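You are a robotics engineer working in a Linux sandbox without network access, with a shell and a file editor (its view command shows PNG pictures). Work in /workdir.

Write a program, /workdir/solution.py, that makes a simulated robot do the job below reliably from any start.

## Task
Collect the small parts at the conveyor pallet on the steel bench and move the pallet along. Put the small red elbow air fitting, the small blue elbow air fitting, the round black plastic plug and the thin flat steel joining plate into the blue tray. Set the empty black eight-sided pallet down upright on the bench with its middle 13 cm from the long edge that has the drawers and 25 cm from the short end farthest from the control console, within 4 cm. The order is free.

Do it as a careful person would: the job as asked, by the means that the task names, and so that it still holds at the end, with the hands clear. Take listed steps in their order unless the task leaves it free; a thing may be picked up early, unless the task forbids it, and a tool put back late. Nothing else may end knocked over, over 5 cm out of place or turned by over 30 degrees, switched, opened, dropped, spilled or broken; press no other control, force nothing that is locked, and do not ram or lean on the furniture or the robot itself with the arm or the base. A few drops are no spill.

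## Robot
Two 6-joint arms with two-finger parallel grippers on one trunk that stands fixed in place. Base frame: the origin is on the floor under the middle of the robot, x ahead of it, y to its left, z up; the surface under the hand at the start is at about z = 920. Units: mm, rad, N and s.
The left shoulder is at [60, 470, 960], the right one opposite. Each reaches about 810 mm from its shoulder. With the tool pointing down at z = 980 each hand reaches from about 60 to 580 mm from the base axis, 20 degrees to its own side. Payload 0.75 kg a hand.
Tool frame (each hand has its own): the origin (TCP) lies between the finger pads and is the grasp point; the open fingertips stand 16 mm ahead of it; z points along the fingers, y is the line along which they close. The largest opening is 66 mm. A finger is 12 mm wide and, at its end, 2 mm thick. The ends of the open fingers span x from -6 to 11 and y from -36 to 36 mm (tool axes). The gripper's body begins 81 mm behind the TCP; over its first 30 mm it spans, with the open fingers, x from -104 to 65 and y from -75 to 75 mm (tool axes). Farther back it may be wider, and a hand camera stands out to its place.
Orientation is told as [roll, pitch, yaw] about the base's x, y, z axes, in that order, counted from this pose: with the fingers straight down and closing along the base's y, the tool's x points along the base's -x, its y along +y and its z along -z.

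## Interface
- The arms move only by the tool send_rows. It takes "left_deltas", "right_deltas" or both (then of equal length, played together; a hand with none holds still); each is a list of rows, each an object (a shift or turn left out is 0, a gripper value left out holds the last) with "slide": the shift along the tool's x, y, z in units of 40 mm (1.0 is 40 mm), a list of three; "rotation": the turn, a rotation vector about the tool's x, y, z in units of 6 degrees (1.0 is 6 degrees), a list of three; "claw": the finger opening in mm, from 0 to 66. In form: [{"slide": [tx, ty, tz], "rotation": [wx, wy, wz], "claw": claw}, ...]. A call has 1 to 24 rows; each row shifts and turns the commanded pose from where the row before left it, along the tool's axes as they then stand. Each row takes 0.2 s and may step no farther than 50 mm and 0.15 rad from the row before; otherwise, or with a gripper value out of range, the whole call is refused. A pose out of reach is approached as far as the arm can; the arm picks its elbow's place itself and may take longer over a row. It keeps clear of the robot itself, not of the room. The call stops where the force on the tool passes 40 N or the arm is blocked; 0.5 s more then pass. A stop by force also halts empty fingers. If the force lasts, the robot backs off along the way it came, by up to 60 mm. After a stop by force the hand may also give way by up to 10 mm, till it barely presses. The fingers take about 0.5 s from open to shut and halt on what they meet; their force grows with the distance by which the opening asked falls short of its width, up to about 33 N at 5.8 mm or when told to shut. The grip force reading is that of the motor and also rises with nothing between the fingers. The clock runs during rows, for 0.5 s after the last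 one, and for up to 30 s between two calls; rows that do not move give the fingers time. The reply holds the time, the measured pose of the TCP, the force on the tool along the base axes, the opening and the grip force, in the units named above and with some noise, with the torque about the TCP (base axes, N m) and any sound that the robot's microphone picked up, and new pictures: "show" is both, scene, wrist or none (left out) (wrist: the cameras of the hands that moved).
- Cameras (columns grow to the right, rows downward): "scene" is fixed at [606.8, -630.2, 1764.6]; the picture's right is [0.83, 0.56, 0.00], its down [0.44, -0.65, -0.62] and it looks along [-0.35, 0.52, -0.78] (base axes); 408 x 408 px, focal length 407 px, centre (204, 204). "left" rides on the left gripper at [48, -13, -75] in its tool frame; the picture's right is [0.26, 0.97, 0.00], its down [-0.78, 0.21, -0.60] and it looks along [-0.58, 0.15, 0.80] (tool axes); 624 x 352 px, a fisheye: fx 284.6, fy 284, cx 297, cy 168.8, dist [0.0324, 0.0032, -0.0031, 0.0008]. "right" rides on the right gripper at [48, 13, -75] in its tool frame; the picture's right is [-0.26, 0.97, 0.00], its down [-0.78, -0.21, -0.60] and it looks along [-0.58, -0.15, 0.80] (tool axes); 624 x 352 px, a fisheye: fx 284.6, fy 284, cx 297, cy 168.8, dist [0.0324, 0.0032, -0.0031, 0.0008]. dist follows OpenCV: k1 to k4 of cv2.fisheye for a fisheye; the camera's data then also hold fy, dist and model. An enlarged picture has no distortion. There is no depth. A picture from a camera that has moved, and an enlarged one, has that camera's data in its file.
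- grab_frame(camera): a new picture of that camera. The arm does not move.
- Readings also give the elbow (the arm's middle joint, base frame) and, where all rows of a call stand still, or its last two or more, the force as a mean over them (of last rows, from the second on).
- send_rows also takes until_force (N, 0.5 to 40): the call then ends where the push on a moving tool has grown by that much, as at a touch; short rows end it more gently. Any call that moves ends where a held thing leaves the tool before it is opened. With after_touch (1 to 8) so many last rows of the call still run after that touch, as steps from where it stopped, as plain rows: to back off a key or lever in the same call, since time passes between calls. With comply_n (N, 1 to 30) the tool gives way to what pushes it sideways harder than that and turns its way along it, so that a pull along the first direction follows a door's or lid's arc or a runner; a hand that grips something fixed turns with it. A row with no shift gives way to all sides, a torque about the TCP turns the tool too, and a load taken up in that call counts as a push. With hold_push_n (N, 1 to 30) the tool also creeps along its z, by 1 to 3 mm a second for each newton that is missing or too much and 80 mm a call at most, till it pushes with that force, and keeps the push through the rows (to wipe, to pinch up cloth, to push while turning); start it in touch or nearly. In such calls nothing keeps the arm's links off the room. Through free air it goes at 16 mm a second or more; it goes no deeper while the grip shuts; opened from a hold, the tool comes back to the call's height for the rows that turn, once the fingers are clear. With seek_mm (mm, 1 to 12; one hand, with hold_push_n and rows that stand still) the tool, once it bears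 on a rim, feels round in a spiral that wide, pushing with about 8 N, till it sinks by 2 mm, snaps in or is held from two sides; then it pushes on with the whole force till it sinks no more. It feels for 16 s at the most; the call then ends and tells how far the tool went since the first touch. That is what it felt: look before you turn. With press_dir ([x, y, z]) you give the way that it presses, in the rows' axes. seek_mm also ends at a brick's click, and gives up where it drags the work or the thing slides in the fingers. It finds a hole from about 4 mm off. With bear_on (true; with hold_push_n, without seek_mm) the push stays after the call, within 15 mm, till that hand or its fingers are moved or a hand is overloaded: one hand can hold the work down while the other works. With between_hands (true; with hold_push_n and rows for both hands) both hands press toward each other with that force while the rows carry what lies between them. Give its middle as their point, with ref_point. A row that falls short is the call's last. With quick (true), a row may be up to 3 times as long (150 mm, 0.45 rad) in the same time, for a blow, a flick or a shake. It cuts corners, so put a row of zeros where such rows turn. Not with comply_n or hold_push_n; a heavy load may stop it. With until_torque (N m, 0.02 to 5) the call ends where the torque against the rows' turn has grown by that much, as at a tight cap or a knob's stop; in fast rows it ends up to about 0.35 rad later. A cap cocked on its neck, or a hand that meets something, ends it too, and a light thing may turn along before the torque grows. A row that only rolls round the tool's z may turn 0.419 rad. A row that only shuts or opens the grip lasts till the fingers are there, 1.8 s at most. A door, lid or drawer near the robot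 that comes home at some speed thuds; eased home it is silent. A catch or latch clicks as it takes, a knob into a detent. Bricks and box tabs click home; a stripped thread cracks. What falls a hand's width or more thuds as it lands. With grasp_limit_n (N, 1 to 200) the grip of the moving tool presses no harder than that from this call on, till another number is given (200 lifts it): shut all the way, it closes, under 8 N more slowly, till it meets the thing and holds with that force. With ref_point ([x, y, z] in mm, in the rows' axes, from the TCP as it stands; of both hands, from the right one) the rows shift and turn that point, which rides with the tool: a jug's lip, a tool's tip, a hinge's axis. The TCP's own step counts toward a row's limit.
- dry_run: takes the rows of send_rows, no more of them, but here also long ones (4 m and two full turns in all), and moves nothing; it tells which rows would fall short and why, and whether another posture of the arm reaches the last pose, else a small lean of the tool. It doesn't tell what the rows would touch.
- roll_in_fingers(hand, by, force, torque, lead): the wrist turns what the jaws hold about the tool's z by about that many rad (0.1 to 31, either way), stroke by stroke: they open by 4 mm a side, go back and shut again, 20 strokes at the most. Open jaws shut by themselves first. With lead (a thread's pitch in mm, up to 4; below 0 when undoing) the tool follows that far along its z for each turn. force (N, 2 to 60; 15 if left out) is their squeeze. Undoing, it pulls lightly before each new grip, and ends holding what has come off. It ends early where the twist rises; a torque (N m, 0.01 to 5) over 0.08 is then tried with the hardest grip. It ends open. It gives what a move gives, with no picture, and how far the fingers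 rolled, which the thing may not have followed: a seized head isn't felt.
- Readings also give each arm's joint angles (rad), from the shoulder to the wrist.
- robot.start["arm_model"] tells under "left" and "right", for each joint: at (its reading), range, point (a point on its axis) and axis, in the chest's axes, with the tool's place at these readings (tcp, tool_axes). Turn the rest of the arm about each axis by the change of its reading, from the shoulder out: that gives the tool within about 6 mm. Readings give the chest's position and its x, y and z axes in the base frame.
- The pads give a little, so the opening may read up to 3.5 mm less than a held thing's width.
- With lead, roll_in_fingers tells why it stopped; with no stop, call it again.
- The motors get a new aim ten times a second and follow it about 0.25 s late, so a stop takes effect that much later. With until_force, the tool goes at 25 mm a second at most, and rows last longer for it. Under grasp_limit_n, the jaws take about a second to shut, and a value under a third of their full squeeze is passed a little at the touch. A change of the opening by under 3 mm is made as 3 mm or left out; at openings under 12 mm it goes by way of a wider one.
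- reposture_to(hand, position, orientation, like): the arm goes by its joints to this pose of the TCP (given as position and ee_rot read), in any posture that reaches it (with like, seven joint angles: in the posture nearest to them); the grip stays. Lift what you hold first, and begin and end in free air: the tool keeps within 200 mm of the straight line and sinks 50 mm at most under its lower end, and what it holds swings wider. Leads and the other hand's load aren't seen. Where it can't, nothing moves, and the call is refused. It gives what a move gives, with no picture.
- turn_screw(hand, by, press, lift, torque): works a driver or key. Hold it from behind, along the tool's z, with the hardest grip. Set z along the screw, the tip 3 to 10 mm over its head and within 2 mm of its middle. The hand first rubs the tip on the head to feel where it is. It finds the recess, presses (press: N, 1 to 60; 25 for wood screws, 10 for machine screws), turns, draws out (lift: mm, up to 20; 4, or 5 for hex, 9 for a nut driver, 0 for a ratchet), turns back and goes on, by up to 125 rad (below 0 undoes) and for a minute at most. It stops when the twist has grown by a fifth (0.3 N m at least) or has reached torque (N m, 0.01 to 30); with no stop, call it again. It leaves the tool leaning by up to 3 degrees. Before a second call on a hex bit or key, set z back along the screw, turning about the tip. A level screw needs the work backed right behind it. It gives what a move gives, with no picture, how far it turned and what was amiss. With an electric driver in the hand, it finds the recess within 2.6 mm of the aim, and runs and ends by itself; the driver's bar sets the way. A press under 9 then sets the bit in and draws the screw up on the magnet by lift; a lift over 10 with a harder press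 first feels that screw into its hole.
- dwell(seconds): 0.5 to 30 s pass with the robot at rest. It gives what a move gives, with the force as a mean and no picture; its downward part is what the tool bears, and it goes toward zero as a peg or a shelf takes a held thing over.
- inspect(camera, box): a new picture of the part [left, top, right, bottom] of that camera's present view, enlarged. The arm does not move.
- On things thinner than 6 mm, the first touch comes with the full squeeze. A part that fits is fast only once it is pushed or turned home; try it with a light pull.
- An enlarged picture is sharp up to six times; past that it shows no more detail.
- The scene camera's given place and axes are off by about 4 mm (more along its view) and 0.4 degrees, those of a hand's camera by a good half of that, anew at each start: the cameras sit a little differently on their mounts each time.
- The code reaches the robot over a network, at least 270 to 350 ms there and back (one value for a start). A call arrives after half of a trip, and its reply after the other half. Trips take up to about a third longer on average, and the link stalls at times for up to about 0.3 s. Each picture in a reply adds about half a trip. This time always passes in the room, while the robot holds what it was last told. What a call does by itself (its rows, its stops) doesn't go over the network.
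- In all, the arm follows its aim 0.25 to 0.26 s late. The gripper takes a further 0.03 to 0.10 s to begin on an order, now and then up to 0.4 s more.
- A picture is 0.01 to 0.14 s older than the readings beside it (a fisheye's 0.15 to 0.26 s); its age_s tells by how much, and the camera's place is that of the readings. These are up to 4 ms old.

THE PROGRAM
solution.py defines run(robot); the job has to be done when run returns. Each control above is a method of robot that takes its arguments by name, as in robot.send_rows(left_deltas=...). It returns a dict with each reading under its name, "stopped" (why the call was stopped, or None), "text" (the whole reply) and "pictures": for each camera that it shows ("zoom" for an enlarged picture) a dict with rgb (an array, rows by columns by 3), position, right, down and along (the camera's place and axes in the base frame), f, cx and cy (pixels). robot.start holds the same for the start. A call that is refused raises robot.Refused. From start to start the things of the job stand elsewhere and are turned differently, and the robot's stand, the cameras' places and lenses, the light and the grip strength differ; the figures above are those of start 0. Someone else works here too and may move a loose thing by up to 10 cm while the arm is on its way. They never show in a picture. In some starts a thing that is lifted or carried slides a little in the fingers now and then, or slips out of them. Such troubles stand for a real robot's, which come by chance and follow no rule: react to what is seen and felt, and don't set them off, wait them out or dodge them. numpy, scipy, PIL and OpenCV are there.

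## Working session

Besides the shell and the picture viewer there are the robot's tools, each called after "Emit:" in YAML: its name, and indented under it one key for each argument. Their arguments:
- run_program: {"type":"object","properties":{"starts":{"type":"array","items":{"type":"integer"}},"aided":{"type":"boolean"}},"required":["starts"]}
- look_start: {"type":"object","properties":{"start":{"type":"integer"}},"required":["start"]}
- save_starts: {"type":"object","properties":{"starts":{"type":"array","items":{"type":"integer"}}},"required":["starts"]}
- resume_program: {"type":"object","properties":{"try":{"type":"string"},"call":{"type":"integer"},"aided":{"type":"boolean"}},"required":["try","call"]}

Start 0 reads:
t: 0.0
left_position: [300.3, 469.5, 1157.9]
left_ee_rot: [0.002, 0.007, 0.0]
left_ft_force: [0.2, 1.1, -0.7]
left_ft_torque: [0.0, -0.04, 0.04]
left_grip_width: 66.0
left_grasp_force: 0.0
left_joint angles: [0.003, -0.337, 0.0, 1.585, -0.002, 1.901, 0.002]
left_elbow: [17.1, 470.1, 1262.9]
right_position: [291.1, -202.2, 1136.7]
right_ee_rot: [-0.005, 0.005, 0.002]
right_ft_force: [0.3, -0.4, -0.5]
right_ft_torque: [-0.04, -0.03, 0.02]
right_grip_width: 66.0
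right_grasp_force: 0.1
right_joint angles: [0.859, 0.021, 0.0, 1.288, 0.0, 1.841, 0.857]
right_elbow: [102.9, -420.1, 1259.0]
chest position: [0.1, 0.1, 960.0]
chest axes: [[1.0, 0.0, 0.0], [0.0, 1.0, 0.0], [0.0, 0.0, 1.0]]
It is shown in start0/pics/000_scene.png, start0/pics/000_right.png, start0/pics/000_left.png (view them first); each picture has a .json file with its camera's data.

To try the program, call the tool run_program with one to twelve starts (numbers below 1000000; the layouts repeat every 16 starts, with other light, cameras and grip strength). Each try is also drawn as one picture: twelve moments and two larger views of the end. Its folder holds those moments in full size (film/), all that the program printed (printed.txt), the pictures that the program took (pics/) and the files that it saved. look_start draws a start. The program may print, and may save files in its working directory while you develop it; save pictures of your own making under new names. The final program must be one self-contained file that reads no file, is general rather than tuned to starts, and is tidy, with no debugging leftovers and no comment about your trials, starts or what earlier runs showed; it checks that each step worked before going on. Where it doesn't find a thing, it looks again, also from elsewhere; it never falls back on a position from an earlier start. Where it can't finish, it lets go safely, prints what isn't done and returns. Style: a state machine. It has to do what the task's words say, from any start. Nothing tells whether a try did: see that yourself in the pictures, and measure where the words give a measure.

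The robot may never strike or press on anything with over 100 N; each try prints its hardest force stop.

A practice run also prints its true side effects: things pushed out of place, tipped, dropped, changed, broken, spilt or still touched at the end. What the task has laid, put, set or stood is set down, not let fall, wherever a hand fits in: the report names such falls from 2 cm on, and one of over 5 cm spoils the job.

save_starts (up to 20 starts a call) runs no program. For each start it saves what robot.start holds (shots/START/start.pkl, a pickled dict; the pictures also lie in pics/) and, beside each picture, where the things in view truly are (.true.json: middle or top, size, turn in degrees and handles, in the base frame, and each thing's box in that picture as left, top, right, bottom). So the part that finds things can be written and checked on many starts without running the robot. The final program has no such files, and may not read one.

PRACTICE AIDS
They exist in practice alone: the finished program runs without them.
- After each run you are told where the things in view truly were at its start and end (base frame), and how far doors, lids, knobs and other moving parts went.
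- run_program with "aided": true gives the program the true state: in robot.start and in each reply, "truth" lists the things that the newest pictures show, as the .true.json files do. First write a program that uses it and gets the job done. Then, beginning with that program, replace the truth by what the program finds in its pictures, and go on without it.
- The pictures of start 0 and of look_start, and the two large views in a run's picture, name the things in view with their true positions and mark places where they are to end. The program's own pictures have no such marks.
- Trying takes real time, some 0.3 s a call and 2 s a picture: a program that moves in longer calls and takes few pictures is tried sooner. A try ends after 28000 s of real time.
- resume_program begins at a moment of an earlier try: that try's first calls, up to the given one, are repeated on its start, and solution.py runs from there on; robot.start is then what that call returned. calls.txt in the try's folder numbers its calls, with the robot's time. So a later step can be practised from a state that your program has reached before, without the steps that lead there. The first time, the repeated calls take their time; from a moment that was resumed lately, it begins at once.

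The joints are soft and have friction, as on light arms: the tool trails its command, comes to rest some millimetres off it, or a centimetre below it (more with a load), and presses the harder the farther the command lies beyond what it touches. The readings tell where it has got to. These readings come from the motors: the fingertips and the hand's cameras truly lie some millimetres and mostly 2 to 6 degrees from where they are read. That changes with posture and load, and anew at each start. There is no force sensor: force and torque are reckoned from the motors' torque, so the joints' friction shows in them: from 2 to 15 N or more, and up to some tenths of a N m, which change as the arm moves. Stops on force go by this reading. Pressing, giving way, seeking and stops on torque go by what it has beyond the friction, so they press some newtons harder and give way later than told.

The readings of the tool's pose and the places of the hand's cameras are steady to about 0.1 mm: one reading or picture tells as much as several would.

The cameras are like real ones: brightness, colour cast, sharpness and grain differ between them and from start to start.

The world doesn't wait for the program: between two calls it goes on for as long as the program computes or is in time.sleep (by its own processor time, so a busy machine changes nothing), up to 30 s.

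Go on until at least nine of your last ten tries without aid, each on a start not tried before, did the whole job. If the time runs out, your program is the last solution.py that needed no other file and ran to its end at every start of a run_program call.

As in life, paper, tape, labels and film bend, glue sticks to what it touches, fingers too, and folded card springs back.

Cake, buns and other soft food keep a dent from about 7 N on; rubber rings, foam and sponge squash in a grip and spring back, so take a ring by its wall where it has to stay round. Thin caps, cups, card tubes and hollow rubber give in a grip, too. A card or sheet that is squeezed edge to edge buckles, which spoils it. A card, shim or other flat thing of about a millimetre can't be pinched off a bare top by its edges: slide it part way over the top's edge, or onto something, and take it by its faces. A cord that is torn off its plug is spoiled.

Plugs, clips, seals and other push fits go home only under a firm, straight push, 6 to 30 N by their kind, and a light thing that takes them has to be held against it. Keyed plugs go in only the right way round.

```bash
cd /workdir; ls -laR . | head -50; cat start0/pics/*.json; nproc; free -g; python3 -V; pip list 2>/dev/null | head -50
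```

```text
.:
total 16
drwxr-xr-x  4 agent agent 4096 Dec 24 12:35 .
drwxr-xr-x 22 root  root  4096 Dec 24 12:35 ..
drwxr-xr-x  2 agent agent 4096 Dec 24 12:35 pics
drwxr-xr-x  3 agent agent 4096 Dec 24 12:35 start0

./pics:
total 8
drwxr-xr-x 2 agent agent 4096 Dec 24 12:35 .
drwxr-xr-x 4 agent agent 4096 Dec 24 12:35 ..

./start0:
total 12
drwxr-xr-x 3 agent agent 4096 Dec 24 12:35 .
drwxr-xr-x 4 agent agent 4096 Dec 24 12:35 ..
drwxr-xr-x 2 agent agent 4096 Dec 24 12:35 pics

./start0/pics:
total 896
drwxr-xr-x 2 agent agent   4096 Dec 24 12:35 .
drwxr-xr-x 3 agent agent   4096 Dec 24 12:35 ..
-rw-r--r-- 1 agent agent    270 Jan  1  1970 000_left.json
-rw-r--r-- 1 agent agent 331455 Jan  1  1970 000_left.png
-rw-r--r-- 1 agent agent    275 Jan  1  1970 000_right.json
-rw-r--r-- 1 agent agent 346315 Jan  1  1970 000_right.png
-rw-r--r-- 1 agent agent    195 Jan  1  1970 000_scene.json
-rw-r--r-- 1 agent agent 216542 Jan  1  1970 000_scene.png
{"position": [253.0, 457.1, 1233.4], "right": [-0.2563, 0.9666, 0.0041], "down": [0.78, 0.2043, 0.5915], "along": [0.5709, 0.1548, -0.8063], "f": 284.6, "cx": 297.0, "cy": 168.8, "fy": 284.0, "dist": [0.0324, 0.0032, -0.0031, 0.0008], "model": "fisheye", "age_s": 0.229}{"position": [244.2, -189.2, 1211.9], "right": [0.2539, 0.9672, -0.0058], "down": [0.7787, -0.2009, 0.5943], "along": [0.5737, -0.1554, -0.8042], "f": 284.6, "cx": 297.0, "cy": 168.8, "fy": 284.0, "dist": [0.0324, 0.0032, -0.0031, 0.0008], "model": "fisheye", "age_s": 0.175}{"position": [606.8, -630.2, 1764.6], "right": [0.8312, 0.556, 0.0], "down": [0.4359, -0.6517, -0.6207], "along": [-0.3451, 0.5159, -0.7841], "f": 407.0, "cx": 204.0, "cy": 204.0, "age_s": 0.097}2
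               total        used        free      shared  buff/cache   available
Mem:               3           0           3           0           0           3
Swap:              0           0           0
Python 3.13.15
```

View /workdir/start0/pics/000_scene.png

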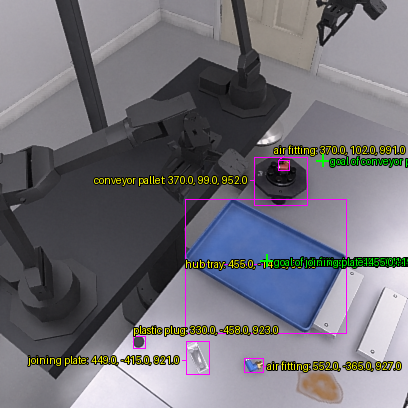

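View /workdir/start0/pics/000_right.png

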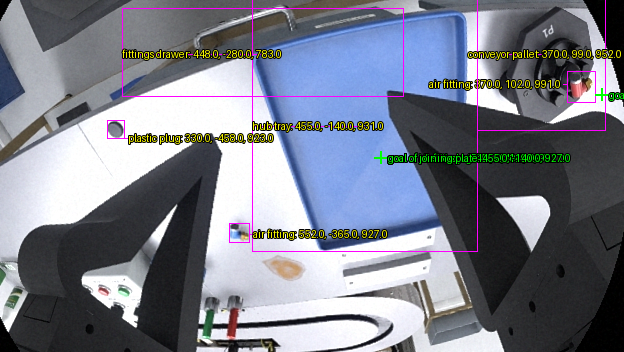

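View /workdir/start0/pics/000_left.png

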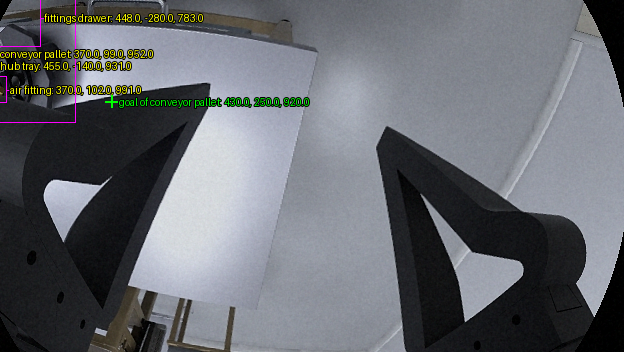

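Emit:
save_starts:
  starts: [0,1,2,3,4,5,6,7,8,9,10,11,12,13,14,15]

```text
shots/0: start.pkl, pics/000_scene.true.json, pics/000_right.true.json, pics/000_left.true.json
shots/1: start.pkl, pics/000_scene.true.json, pics/000_right.true.json, pics/000_left.true.json
shots/2: start.pkl, pics/000_scene.true.json, pics/000_right.true.json, pics/000_left.true.json
shots/3: start.pkl, pics/000_scene.true.json, pics/000_right.true.json, pics/000_left.true.json
shots/4: start.pkl, pics/000_scene.true.json, pics/000_right.true.json, pics/000_left.true.json
shots/5: start.pkl, pics/000_scene.true.json, pics/000_right.true.json, pics/000_left.true.json
shots/6: start.pkl, pics/000_scene.true.json, pics/000_right.true.json, pics/000_left.true.json
shots/7: start.pkl, pics/000_scene.true.json, pics/000_right.true.json, pics/000_left.true.json
shots/8: start.pkl, pics/000_scene.true.json, pics/000_right.true.json, pics/000_left.true.json
shots/9: start.pkl, pics/000_scene.true.json, pics/000_right.true.json, pics/000_left.true.json
shots/10: start.pkl, pics/000_scene.true.json, pics/000_right.true.json, pics/000_left.true.json
shots/11: start.pkl, pics/000_scene.true.json, pics/000_right.true.json, pics/000_left.true.json
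shots/12: start.pkl, pics/000_scene.true.json, pics/000_right.true.json, pics/000_left.true.json
shots/13: start.pkl, pics/000_scene.true.json, pics/000_right.true.json, pics/000_left.true.json
shots/14: start.pkl, pics/000_scene.true.json, pics/000_right.true.json, pics/000_left.true.json
shots/15: start.pkl, pics/000_scene.true.json, pics/000_right.true.json, pics/000_left.true.json
```

Emit:
look_start:
  start: 1

```text
t: 0.0
left_position: [378.2, 651.9, 1120.6]
left_ee_rot: [-0.016, 0.031, 0.002]
left_ft_force: [0.1, -0.2, 0.3]
left_ft_torque: [0.01, -0.02, -0.01]
left_grip_width: 66.0
left_grasp_force: 0.2
left_joint angles: [-0.518, 0.072, 0.0, 1.281, -0.003, 1.826, -0.518]
left_elbow: [130.2, 510.1, 1255.0]
right_position: [279.4, -218.4, 1136.7]
right_ee_rot: [-0.007, 0.005, 0.0]
right_ft_force: [0.9, -0.2, 0.7]
right_ft_torque: [0.01, 0.03, 0.02]
right_grip_width: 66.0
right_grasp_force: 0.0
right_joint angles: [0.853, -0.049, 0.0, 1.37, 0.0, 1.827, 0.853]
right_elbow: [88.9, -436.1, 1262.9]
chest position: [-0.1, -0.1, 960.1]
chest axes: [[1.0, -0.0004, 0.0], [0.0004, 1.0, 0.0], [0.0, 0.0, 1.0]]
pictures: runs/002_start1/pics/000_scene.png, runs/002_start1/pics/000_right.png, runs/002_start1/pics/000_left.png
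```

```bash
cd /workdir; ls shots/0 shots/0/pics; for f in shots/0/pics/*.true.json; do echo $f; cat $f; echo; done; python3 -c "
import pickle
d=pickle.load(open('shots/0/start.pkl','rb'))
for k,v in d.items():
    if k=='pictures':
        for c,p in v.items(): print(c,{a:(b if a!='rgb' else b.shape) for a,b in p.items()})
    else: print(k,':',v)
"; python3 -c "
import cv2,scipy,numpy,PIL;print(cv2.__version__,scipy.__version__,numpy.__version__,PIL.__version__)
try:
  import matplotlib;print('mpl')
except Exception as e: print(e)"
```

```text
shots/0:
pics
start.pkl

shots/0/pics:
000_left.json
000_left.png
000_left.true.json
000_right.json
000_right.png
000_right.true.json
000_scene.json
000_scene.png
000_scene.true.json
shots/0/pics/000_left.true.json
{"time_s": 0.0, "things": [{"name": "air fitting", "centre": [370.0, 102.0, 991.0], "size": [27.0, 31.0, 15.0], "yaw": -154.0, "tilt": 0, "foot_top_z": [984.0, 999.0], "box": [-19, 76, 6, 102]}, {"name": "hub tray", "centre": [455.0, -140.0, 931.0], "size": [320.0, 220.0, 22.0], "yaw": -180.0, "tilt": 0, "foot_top_z": [920.0, 942.0], "box": [-37, 29, -1, 115]}, {"name": "air fitting", "centre": [552.0, -365.0, 927.0], "size": [27.0, 31.0, 15.0], "yaw": 151.0, "tilt": 0, "foot_top_z": [920.0, 935.0]}, {"name": "plastic plug", "centre": [330.0, -458.0, 923.0], "size": [24.0, 24.0, 6.0], "yaw": -82.0, "tilt": 0, "foot_top_z": [920.0, 926.0]}, {"name": "joining plate", "centre": [449.0, -415.0, 921.0], "size": [23.0, 62.0, 3.0], "yaw": -120.0, "tilt": 0, "foot_top_z": [920.0, 923.0]}, {"name": "conveyor pallet", "centre": [370.0, 99.0, 952.0], "size": [138.0, 153.0, 64.0], "yaw": -154.0, "tilt": 0, "foot_top_z": [920.0, 984.0], "box": [-26, -2, 75, 122]}, {"name": "bench front strip", "top": [425.0, -500.0, 920.0], "size":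 [240.0, 1800.0], "yaw": -180.0}, {"name": "fittings drawer", "centre": [448.0, -280.0, 783.0], "handles": [[273.0, -280.0, 800.0]], "moves": "slides", "axis": [-1.0, 0.0, 0.0], "now": 0.0, "shut_open": [0.0, 320.0], "box": [-25, -7, 40, 46]}]}
shots/0/pics/000_right.true.json
{"time_s": 0.0, "things": [{"name": "air fitting", "centre": [370.0, 102.0, 991.0], "size": [27.0, 31.0, 15.0], "yaw": -154.0, "tilt": 0, "foot_top_z": [984.0, 999.0], "box": [567, 71, 595, 102]}, {"name": "hub tray", "centre": [455.0, -140.0, 931.0], "size": [320.0, 220.0, 22.0], "yaw": -180.0, "tilt": 0, "foot_top_z": [920.0, 942.0], "box": [252, -3, 477, 251]}, {"name": "air fitting", "centre": [552.0, -365.0, 927.0], "size": [27.0, 31.0, 15.0], "yaw": 151.0, "tilt": 0, "foot_top_z": [920.0, 935.0], "box": [229, 223, 249, 242]}, {"name": "plastic plug", "centre": [330.0, -458.0, 923.0], "size": [24.0, 24.0, 6.0], "yaw": -82.0, "tilt": 0, "foot_top_z": [920.0, 926.0], "box": [107, 120, 124, 138]}, {"name": "joining plate", "centre": [449.0, -415.0, 921.0], "size": [23.0, 62.0, 3.0], "yaw": -120.0, "tilt": 0, "foot_top_z": [920.0, 923.0]}, {"name": "conveyor pallet", "centre": [370.0, 99.0, 952.0], "size": [138.0, 153.0, 64.0], "yaw": -154.0, "tilt": 0, "foot_top_z": [920.0, 984.0], "box": [477, -21, 605, 130]}, {"name": "bench front strip", "top": [425.0, -500.0, 920.0], "size": [240.0, 1800.0], "yaw": -180.0}, {"name": "fittings drawer", "centre": [448.0, -280.0, 783.0], "handles": [[273.0, -280.0, 800.0]], "moves": "slides", "axis": [-1.0, 0.0, 0.0], "now": 0.0, "shut_open": [0.0, 320.0], "box": [122, 8, 403, 96]}]}
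shots/0/pics/000_scene.true.json
{"time_s": 0.0, "things": [{"name": "air fitting", "centre": [370.0, 102.0, 991.0], "size": [27.0, 31.0, 15.0], "yaw": -154.0, "tilt": 0, "foot_top_z": [984.0, 999.0], "box": [278, 160, 289, 170]}, {"name": "hub tray", "centre": [455.0, -140.0, 931.0], "size": [320.0, 220.0, 22.0], "yaw": -180.0, "tilt": 0, "foot_top_z": [920.0, 942.0], "box": [185, 199, 346, 333]}, {"name": "air fitting", "centre": [552.0, -365.0, 927.0], "size": [27.0, 31.0, 15.0], "yaw": 151.0, "tilt": 0, "foot_top_z": [920.0, 935.0], "box": [244, 358, 263, 372]}, {"name": "plastic plug", "centre": [330.0, -458.0, 923.0], "size": [24.0, 24.0, 6.0], "yaw": -82.0, "tilt": 0, "foot_top_z": [920.0, 926.0], "box": [133, 336, 145, 348]}, {"name": "joining plate", "centre": [449.0, -415.0, 921.0], "size": [23.0, 62.0, 3.0], "yaw": -120.0, "tilt": 0, "foot_top_z": [920.0, 923.0], "box": [186, 341, 209, 374]}, {"name": "conveyor pallet", "centre": [370.0, 99.0, 952.0], "size": [138.0, 153.0, 64.0], "yaw": -154.0, "tilt": 0, "foot_top_z": [920.0, 984.0], "box": [254, 157, 307, 205]}, {"name": "bench front strip", "top": [425.0, -500.0, 920.0], "size": [240.0, 1800.0], "yaw": -180.0}, {"name": "fittings drawer", "centre": [448.0, -280.0, 783.0], "handles": [[273.0, -280.0, 800.0]], "moves": "slides", "axis": [-1.0, 0.0, 0.0], "now": 0.0, "shut_open": [0.0, 320.0]}]}
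stopped : None
text : t: 0.0
left_position: [300.3, 469.5, 1157.9]
left_ee_rot: [0.002, 0.007, 0.0]
left_ft_force: [0.2, 1.1, -0.7]
left_ft_torque: [0.0, -0.04, 0.04]
left_grip_width: 66.0
left_grasp_force: 0.0
left_joint angles: [0.003, -0.337, 0.0, 1.585, -0.002, 1.901, 0.002]
left_elbow: [17.1, 470.1, 1262.9]
right_position: [291.1, -202.2, 1136.7]
right_ee_rot: [-0.005, 0.005, 0.002]
right_ft_force: [0.3, -0.4, -0.5]
right_ft_torque: [-0.04, -0.03, 0.02]
right_grip_width: 66.0
right_grasp_force: 0.1
right_joint angles: [0.859, 0.021, 0.0, 1.288, 0.0, 1.841, 0.857]
right_elbow: [102.9, -420.1, 1259.0]
chest position: [0.1, 0.1, 960.0]
chest axes: [[1.0, 0.0, 0.0], [0.0, 1.0, 0.0], [0.0, 0.0, 1.0]]
t : 0.0
left_position : [300.3, 469.5, 1157.9]
left_ee_rot : [0.002, 0.007, 0.0]
left_ft_force : [0.2, 1.1, -0.7]
left_ft_torque : [0.0, -0.04, 0.04]
left_grip_width : 66.0
left_grasp_force : 0.0
left_joint angles : [0.003, -0.337, 0.0, 1.585, -0.002, 1.901, 0.002]
left_elbow : [17.1, 470.1, 1262.9]
right_position : [291.1, -202.2, 1136.7]
right_ee_rot : [-0.005, 0.005, 0.002]
right_ft_force : [0.3, -0.4, -0.5]
right_ft_torque : [-0.04, -0.03, 0.02]
right_grip_width : 66.0
right_grasp_force : 0.1
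right_joint angles : [0.859, 0.021, 0.0, 1.288, 0.0, 1.841, 0.857]
right_elbow : [102.9, -420.1, 1259.0]
chest position : [0.1, 0.1, 960.0]
chest axes : [[1.0, 0.0, 0.0], [0.0, 1.0, 0.0], [0.0, 0.0, 1.0]]
scene {'position': array([ 606.8, -630.2, 1764.6]), 'right': array([0.8312, 0.556 , 0.    ]), 'down': array([ 0.4359, -0.6517, -0.6207]), 'along': array([-0.3451,  0.5159, -0.7841]), 'f': 407.0, 'cx': 204.0, 'cy': 204.0, 'age_s': 0.097, 'rgb': (408, 408, 3)}
right {'position': array([ 244.2, -189.2, 1211.9]), 'right': array([ 0.2539,  0.9672, -0.0058]), 'down': array([ 0.7787, -0.2009,  0.5943]), 'along': array([ 0.5737, -0.1554, -0.8042]), 'f': 284.6, 'cx': 297.0, 'cy': 168.8, 'fy': 284.0, 'dist': array([ 0.0324,  0.0032, -0.0031,  0.0008]), 'model': 'fisheye', 'age_s': 0.175, 'rgb': (352, 624, 3)}
left {'position': array([ 253. ,  457.1, 1233.4]), 'right': array([-0.2563,  0.9666,  0.0041]), 'down': array([0.78  , 0.2043, 0.5915]), 'along': array([ 0.5709,  0.1548, -0.8063]), 'f': 284.6, 'cx': 297.0, 'cy': 168.8, 'fy': 284.0, 'dist': array([ 0.0324,  0.0032, -0.0031,  0.0008]), 'model': 'fisheye', 'age_s': 0.229, 'rgb': (352, 624, 3)}
arm_model : {'left': {'at': [0.00297, -0.33615, 0.0, 1.58493, -0.00175, 1.90136, 0.00175], 'range': [[-3.05433, 3.05433], [-1.81514, 1.22173], [0.0, 0.0], [0.03491, 3.10669], [-3.05433, 3.05433], [-1.8326, 2.19911], [-3.05433, 3.05433]], 'point': [[60.0, 470.0, -48.1], [60.0, 470.0, 0.0], [60.0, 470.0, 0.0], [17.3, 470.1, 302.9], [207.0, 469.6, 366.1], [301.8, 469.3, 397.8], [300.9, 469.5, 293.0]], 'axis': [[0.0, 0.0, -1.0], [0.0029, 1.0, 0.0], [0.0, 0.0, 0.0], [0.0029, 1.0, 0.0], [-0.9486, 0.0027, -0.3165], [0.0023, 1.0, 0.0016], [0.0086, -0.0017, 1.0]], 'slides': [False, False, False, False, False, False, False], 'tcp': [300.2, 469.6,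 198.1], 'tool_axes': [[-1.0, -0.0002, 0.0078], [-0.0002, 1.0, 0.0017], [-0.0078, 0.0017, -1.0]]}, 'right': {'at': [0.8587, 0.02059, 0.0, 1.28823, 0.0007, 1.8408, 0.85626], 'range': [[-3.05433, 3.05433], [-1.81514, 1.22173], [0.0, 0.0], [0.03491, 3.10669], [-3.05433, 3.05433], [-1.8326, 2.19911], [-3.05433, 3.05433]], 'point': [[60.0, -470.0, -48.0], [60.0, -470.0, 0.0], [60.0, -470.0, 0.0], [102.9, -420.2, 298.7], [229.2, -274.0, 350.5], [292.3, -200.9, 376.4], [291.7, -201.5, 271.7]], 'axis': [[0.0, 0.0, 1.0], [-0.757, 0.6534, 0.0], [0.0, 0.0, 0.0], [-0.757, 0.6534, 0.0], [0.6311, 0.7312, 0.259], [-0.7572, 0.6532, 0.0006], [-0.0057, -0.0057, -1.0]], 'slides': [False, False, False, False, False, False, False], 'tcp': [291.2, -202.0, 176.7], 'tool_axes': [[-1.0, -0.0019, 0.0049], [-0.0019, 1.0, -0.0057], [-0.0049, -0.0057, -1.0]]}}
4.12.0 1.16.1 2.3.5 12.3.0
No module named 'matplotlib'
```

```bash
cd /workdir; mkdir -p my; python3 -c "
import pickle,numpy as np,cv2
for cam in ['scene','right','left']:
  ims=[]
  for s in range(16):
    d=pickle.load(open(f'shots/{s}/start.pkl','rb'))
    im=np.ascontiguousarray(d['pictures'][cam]['rgb'][:,:,::-1]).copy()
    cv2.putText(im,str(s),(5,20),0,0.7,(0,255,255),2)
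    ims.append(im)
  g=np.vstack([np.hstack(ims[i*4:i*4+4]) for i in range(4)])
  cv2.imwrite(f'my/all_{cam}.png',g)
"
```

```text
(no output)
```

View /workdir/my/all_scene.png

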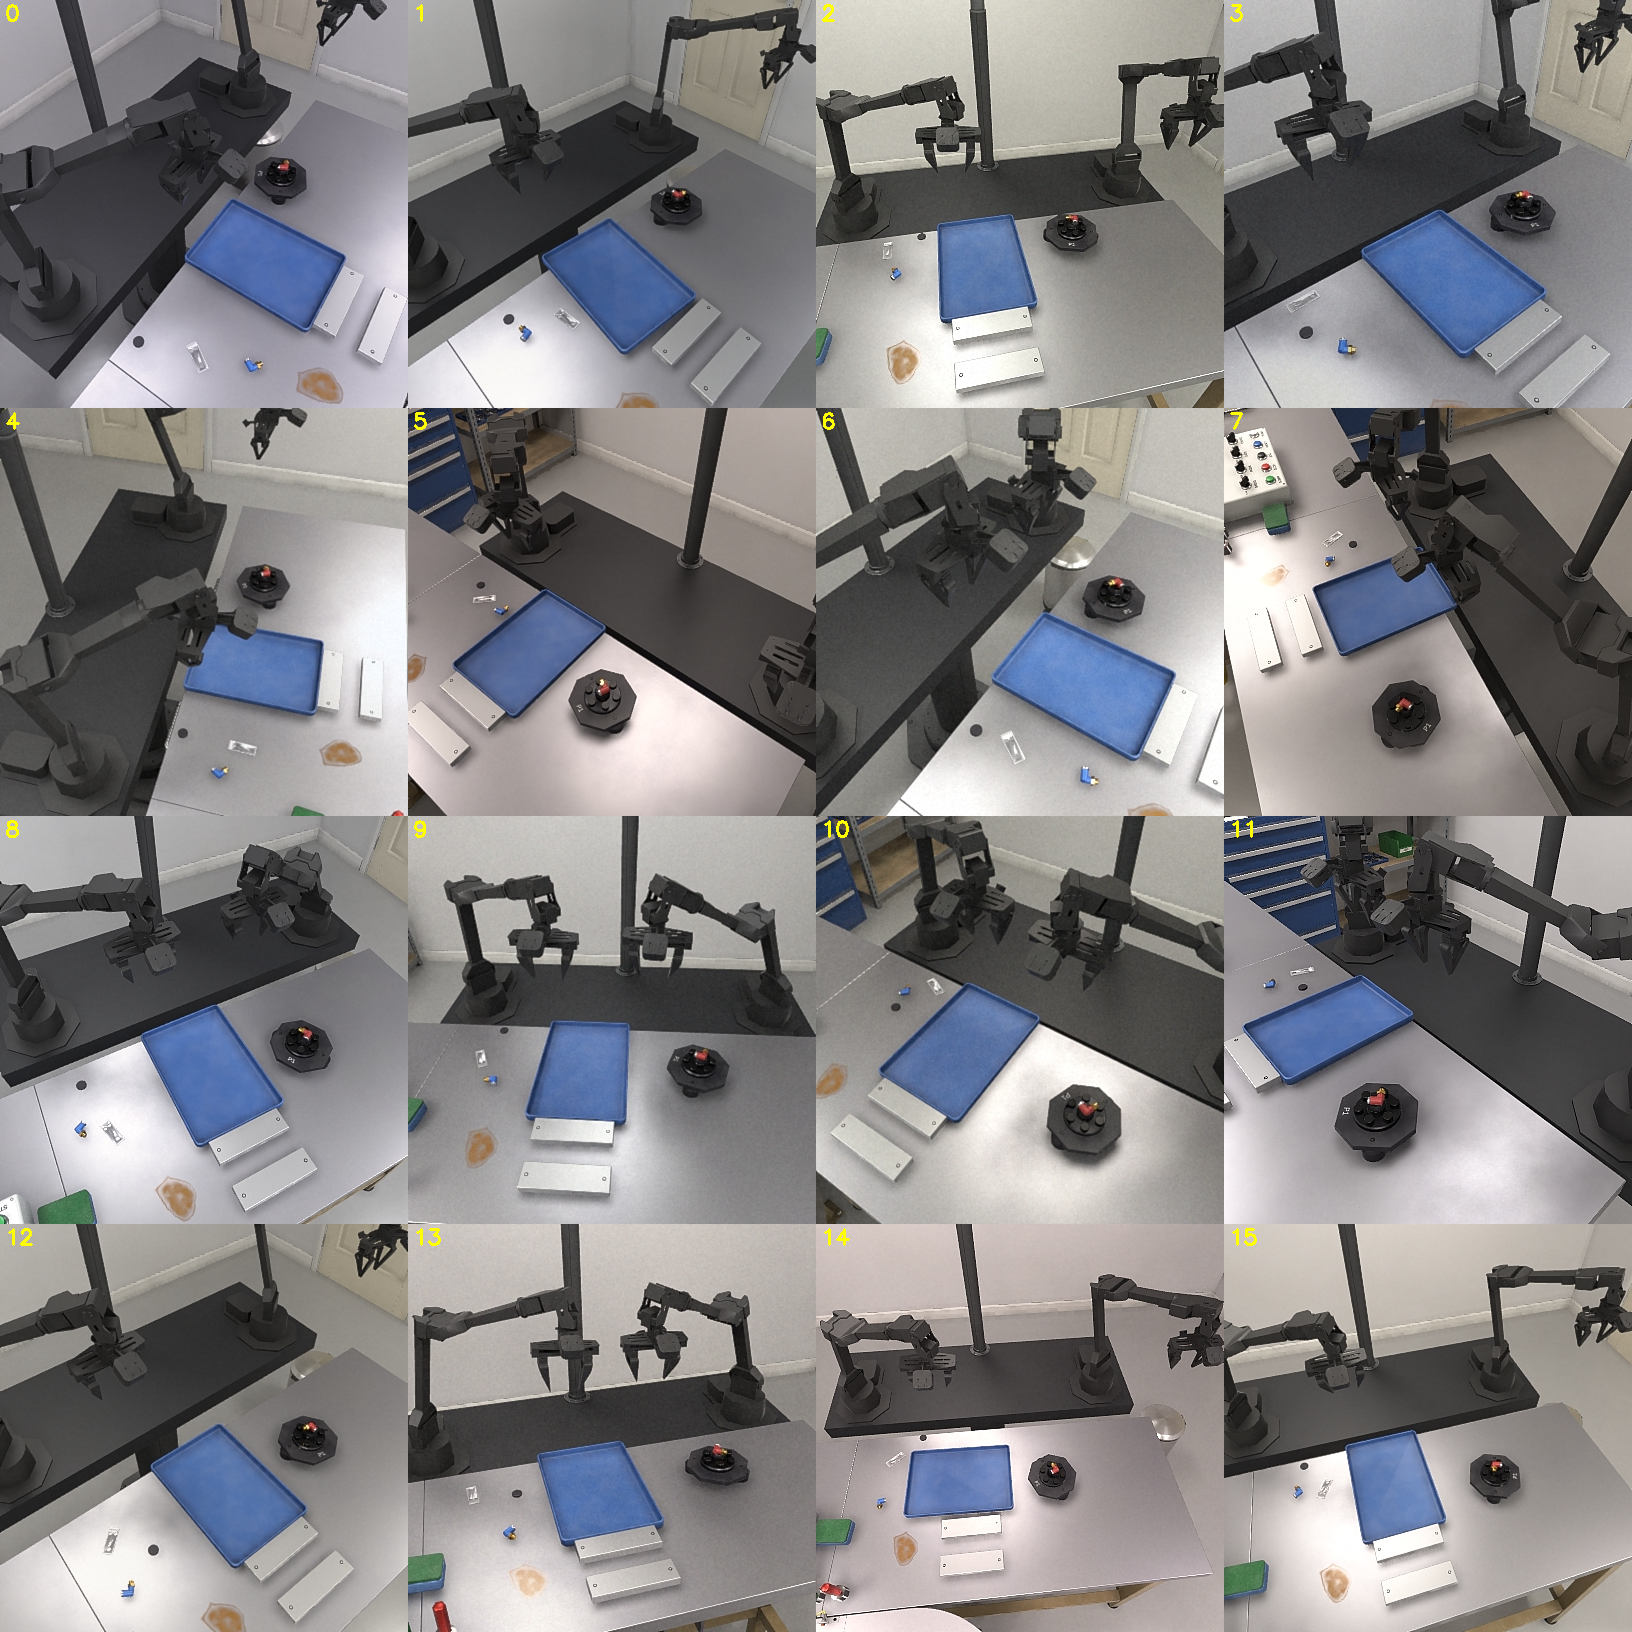

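```bash
cd /workdir; python3 -c "
import pickle,json,numpy as np
for s in range(16):
    d=pickle.load(open(f'shots/{s}/start.pkl','rb'))
    t=json.load(open(f'shots/{s}/pics/000_scene.true.json'))
    print(s,'L',d['left_position'],'R',d['right_position'],'cam',d['pictures']['scene']['position'],d['pictures']['scene']['f'], d['arm_model']['left']['point'][0], d['chest position'])
    print('   ',' | '.join(f\"{x['name'][:7]} {[int(v) for v in x.get('centre',x.get('top'))]} {x.get('yaw')}\" for x in t['things']))
"
```

```text
0 L [300.3, 469.5, 1157.9] R [291.1, -202.2, 1136.7] cam [ 606.8 -630.2 1764.6] 407.0 [60.0, 470.0, -48.1] [0.1, 0.1, 960.0]
    air fit [370, 102, 991] -154.0 | hub tra [455, -140, 931] -180.0 | air fit [552, -365, 927] 151.0 | plastic [330, -458, 923] -82.0 | joining [449, -415, 921] -120.0 | conveyo [370, 99, 952] -154.0 | bench f [425, -500, 920] -180.0 | fitting [448, -280, 783] None
1 L [378.2, 651.9, 1120.6] R [279.4, -218.4, 1136.7] cam [ 881.2 -545.9 1687.2] 389.1 [60.0, 470.0, -48.1] [-0.1, -0.1, 960.1]
    air fit [436, 132, 991] 174.0 | hub tra [486, -155, 931] 175.0 | air fit [453, -395, 927] -74.0 | plastic [401, -399, 923] -178.0 | joining [487, -306, 921] -82.0 | conveyo [434, 130, 952] 174.0 | bench f [475, -500, 920] 180.0 | fitting [498, -280, 783] None
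2 L [300.7, 469.6, 1157.9] R [256.9, -134.7, 1135.3] cam [1014.8 -121.  1596.3] 342.0 [60.0, 470.0, -48.1] [-0.0, 0.1, 960.0]
    air fit [359, 162, 991] -17.0 | hub tra [405, -90, 931] 180.0 | air fit [398, -310, 927] -50.0 | plastic [271, -246, 923] -45.0 | joining [307, -335, 921] -88.0 | conveyo [361, 164, 952] -17.0 | bench f [375, -450, 920] 180.0 | fitting [398, -230, 783] None | tools d [398, 250, 783] None
3 L [300.8, 469.6, 1167.8] R [305.5, -285.7, 1170.9] cam [ 907.4 -560.6 1589.2] 444.7 [60.0, 470.0, -48.1] [0.1, -0.0, 960.0]
    air fit [427, 101, 991] -20.0 | hub tra [455, -140, 931] 180.0 | air fit [471, -385, 927] 141.0 | plastic [397, -426, 923] 58.0 | joining [328, -398, 921] 0.0 | conveyo [429, 103, 952] -20.0 | bench f [425, -500, 920] 180.0 | fitting [448, -280, 783] None
4 L [300.6, 469.7, 1157.4] R [295.6, -296.4, 1159.9] cam [ 460.5 -904.3 1994.5] 518.9 [60.0, 470.0, -48.1] [0.1, -0.1, 960.1]
    air fit [378, 132, 991] -151.0 | hub tra [405, -140, 931] 180.0 | air fit [378, -431, 927] 148.0 | plastic [276, -361, 923] 102.0 | joining [415, -364, 921] -91.0 | conveyo [378, 129, 952] -151.0 | bench f [375, -500, 920] 180.0 | fitting [398, -280, 783] None | sponge [570, -525, 936] None | start b [546, -622, 1001] None
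5 L [300.5, 469.7, 1158.0] R [288.5, -205.7, 1136.5] cam [ 760.4  457.5 1782.5] 424.1 [60.0, 470.0, -48.1] [0.1, 0.1, 960.1]
    air fit [411, 142, 991] -23.0 | hub tra [405, -90, 931] -180.0 | air fit [366, -245, 927] -82.0 | plastic [339, -366, 923] 73.0 | joining [368, -316, 921] -134.0 | conveyo [413, 144, 952] -23.0 | bench f [375, -450, 920] -180.0 | fitting [398, -230, 783] None | sponge [570, -475, 936] None | tools d [398, 250, 783] None
6 L [279.9, 76.9, 1134.3] R [296.3, -193.8, 1167.9] cam [ 651.2 -562.6 1649.4] 410.8 [60.0, 470.0, -48.1] [0.1, -0.1, 960.0]
    air fit [464, 142, 991] -33.0 | hub tra [505, -90, 931] 180.0 | air fit [605, -266, 927] 113.0 | plastic [386, -301, 923] -52.0 | joining [462, -291, 921] -121.0 | conveyo [467, 143, 952] -33.0 | fitting [498, -230, 783] None | tools d [498, 250, 783] None
7 L [276.9, 87.2, 1134.7] R [305.2, -179.9, 1135.7] cam [ 521.5  494.4 1788.4] 394.9 [60.0, 470.0, -48.1] [-0.0, -0.1, 960.0]
    air fit [449, 229, 991] 121.0 | hub tra [379, -82, 931] -178.0 | air fit [472, -261, 927] 164.0 | plastic [393, -299, 923] -18.0 | joining [440, -344, 921] 116.0 | conveyo [446, 229, 952] 121.0 | bench f [375, -450, 920] 180.0 | fitting [398, -230, 783] None | tools d [398, 250, 783] None | sponge [570, -475, 936] None
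8 L [285.3, 53.1, 1133.7] R [290.2, -203.5, 1136.6] cam [ 880.6 -379.1 1758. ] 400.6 [60.0, 470.0, -48.1] [-0.1, 0.1, 960.0]
    air fit [507, 86, 991] -61.0 | hub tra [455, -140, 931] -180.0 | air fit [463, -450, 927] 118.0 | plastic [355, -421, 923] -25.0 | joining [495, -396, 921] -73.0 | conveyo [510, 86, 952] -61.0 | bench f [425, -500, 920] -180.0 | fitting [448, -280, 783] None | tools d [448, 200, 783] None
9 L [283.1, 65.7, 1134.6] R [304.9, -180.1, 1136.3] cam [1006.3   14.5 1584.6] 354.0 [60.0, 470.0, -48.1] [0.0, 0.1, 960.0]
    air fit [406, 190, 991] -111.0 | hub tra [405, -90, 931] 180.0 | air fit [463, -309, 927] 12.0 | plastic [274, -333, 923] 104.0 | joining [385, -360, 921] 117.0 | conveyo [408, 188, 952] -111.0 | bench f [375, -450, 920] 180.0 | fitting [398, -230, 783] None | tools d [398, 250, 783] None | sponge [570, -475, 936] None
10 L [276.7, 86.4, 1134.8] R [261.3, -125.4, 1135.5] cam [ 810.7  335.7 1698.2] 423.2 [60.0, 470.0, -48.1] [0.1, 0.1, 960.1]
    air fit [424, 228, 991] -110.0 | hub tra [405, -90, 931] 180.0 | air fit [345, -326, 927] -48.0 | plastic [398, -308, 923] -133.0 | joining [290, -272, 921] 156.0 | conveyo [426, 226, 952] -110.0 | bench f [375, -450, 920] 180.0 | fitting [398, -230, 783] None | tools d [398, 250, 783] None
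11 L [269.6, 107.8, 1135.7] R [258.2, -131.2, 1135.9] cam [ 730.1  618.7 1546. ] 425.9 [60.0, 470.0, -48.0] [-0.0, -0.0, 960.0]
    air fit [480, 203, 991] -44.0 | hub tra [405, -90, 931] 180.0 | air fit [436, -336, 927] -26.0 | plastic [378, -271, 923] 20.0 | joining [342, -342, 921] -109.0 | conveyo [483, 204, 952] -44.0 | bench f [375, -450, 920] 180.0 | fitting [398, -230, 783] None | tools d [398, 250, 783] None
12 L [283.1, 621.2, 1128.4] R [281.4, -215.2, 1169.1] cam [ 886.6 -445.4 1801.5] 427.6 [60.0, 470.0, -48.1] [-0.1, -0.0, 960.0]
    air fit [527, 153, 991] -11.0 | hub tra [505, -90, 931] 180.0 | air fit [562, -394, 927] -122.0 | plastic [523, -307, 923] -39.0 | joining [448, -368, 921] -135.0 | conveyo [529, 155, 952] -11.0 | bench f [475, -450, 920] 180.0 | fitting [498, -230, 783] None
13 L [279.3, 79.7, 1134.9] R [258.7, -130.6, 1135.6] cam [1358.9 -315.2 1702.6] 539.1 [60.0, 470.0, -48.1] [0.0, 0.1, 960.0]
    air fit [421, 207, 991] 148.0 | hub tra [405, -90, 931] 180.0 | air fit [498, -293, 927] 129.0 | plastic [365, -265, 923] 158.0 | joining [342, -363, 921] 94.0 | conveyo [418, 206, 952] 148.0 | bench f [375, -450, 920] 180.0 | fitting [398, -230, 783] None | tools d [398, 250, 783] None
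14 L [262.4, 646.8, 1128.5] R [267.8, -110.7, 1135.7] cam [ 961.5   67.5 1867.3] 331.0 [60.0, 470.0, -48.1] [0.0, 0.0, 960.0]
    air fit [510, 211, 991] -65.0 | hub tra [488, -73, 931] -91.0 | air fit [543, -306, 927] 100.0 | plastic [315, -200, 923] 61.0 | joining [391, -284, 921] 39.0 | conveyo [513, 211, 952] -65.0 | bench f [425, -400, 920] 180.0 | fitting [448, -180, 783] None
15 L [258.1, 651.3, 1130.7] R [268.4, -111.6, 1135.3] cam [ 989.5  -95.2 1767.4] 348.6 [60.0, 470.0, -48.1] [-0.1, 0.1, 960.1]
    air fit [530, 236, 991] 67.0 | hub tra [455, -40, 931] 180.0 | air fit [409, -300, 927] -60.0 | plastic [324, -276, 923] 46.0 | joining [417, -226, 921] 62.0 | conveyo [528, 239, 952] 67.0 | bench f [425, -400, 920] 180.0 | fitting [448, -180, 783] None
```

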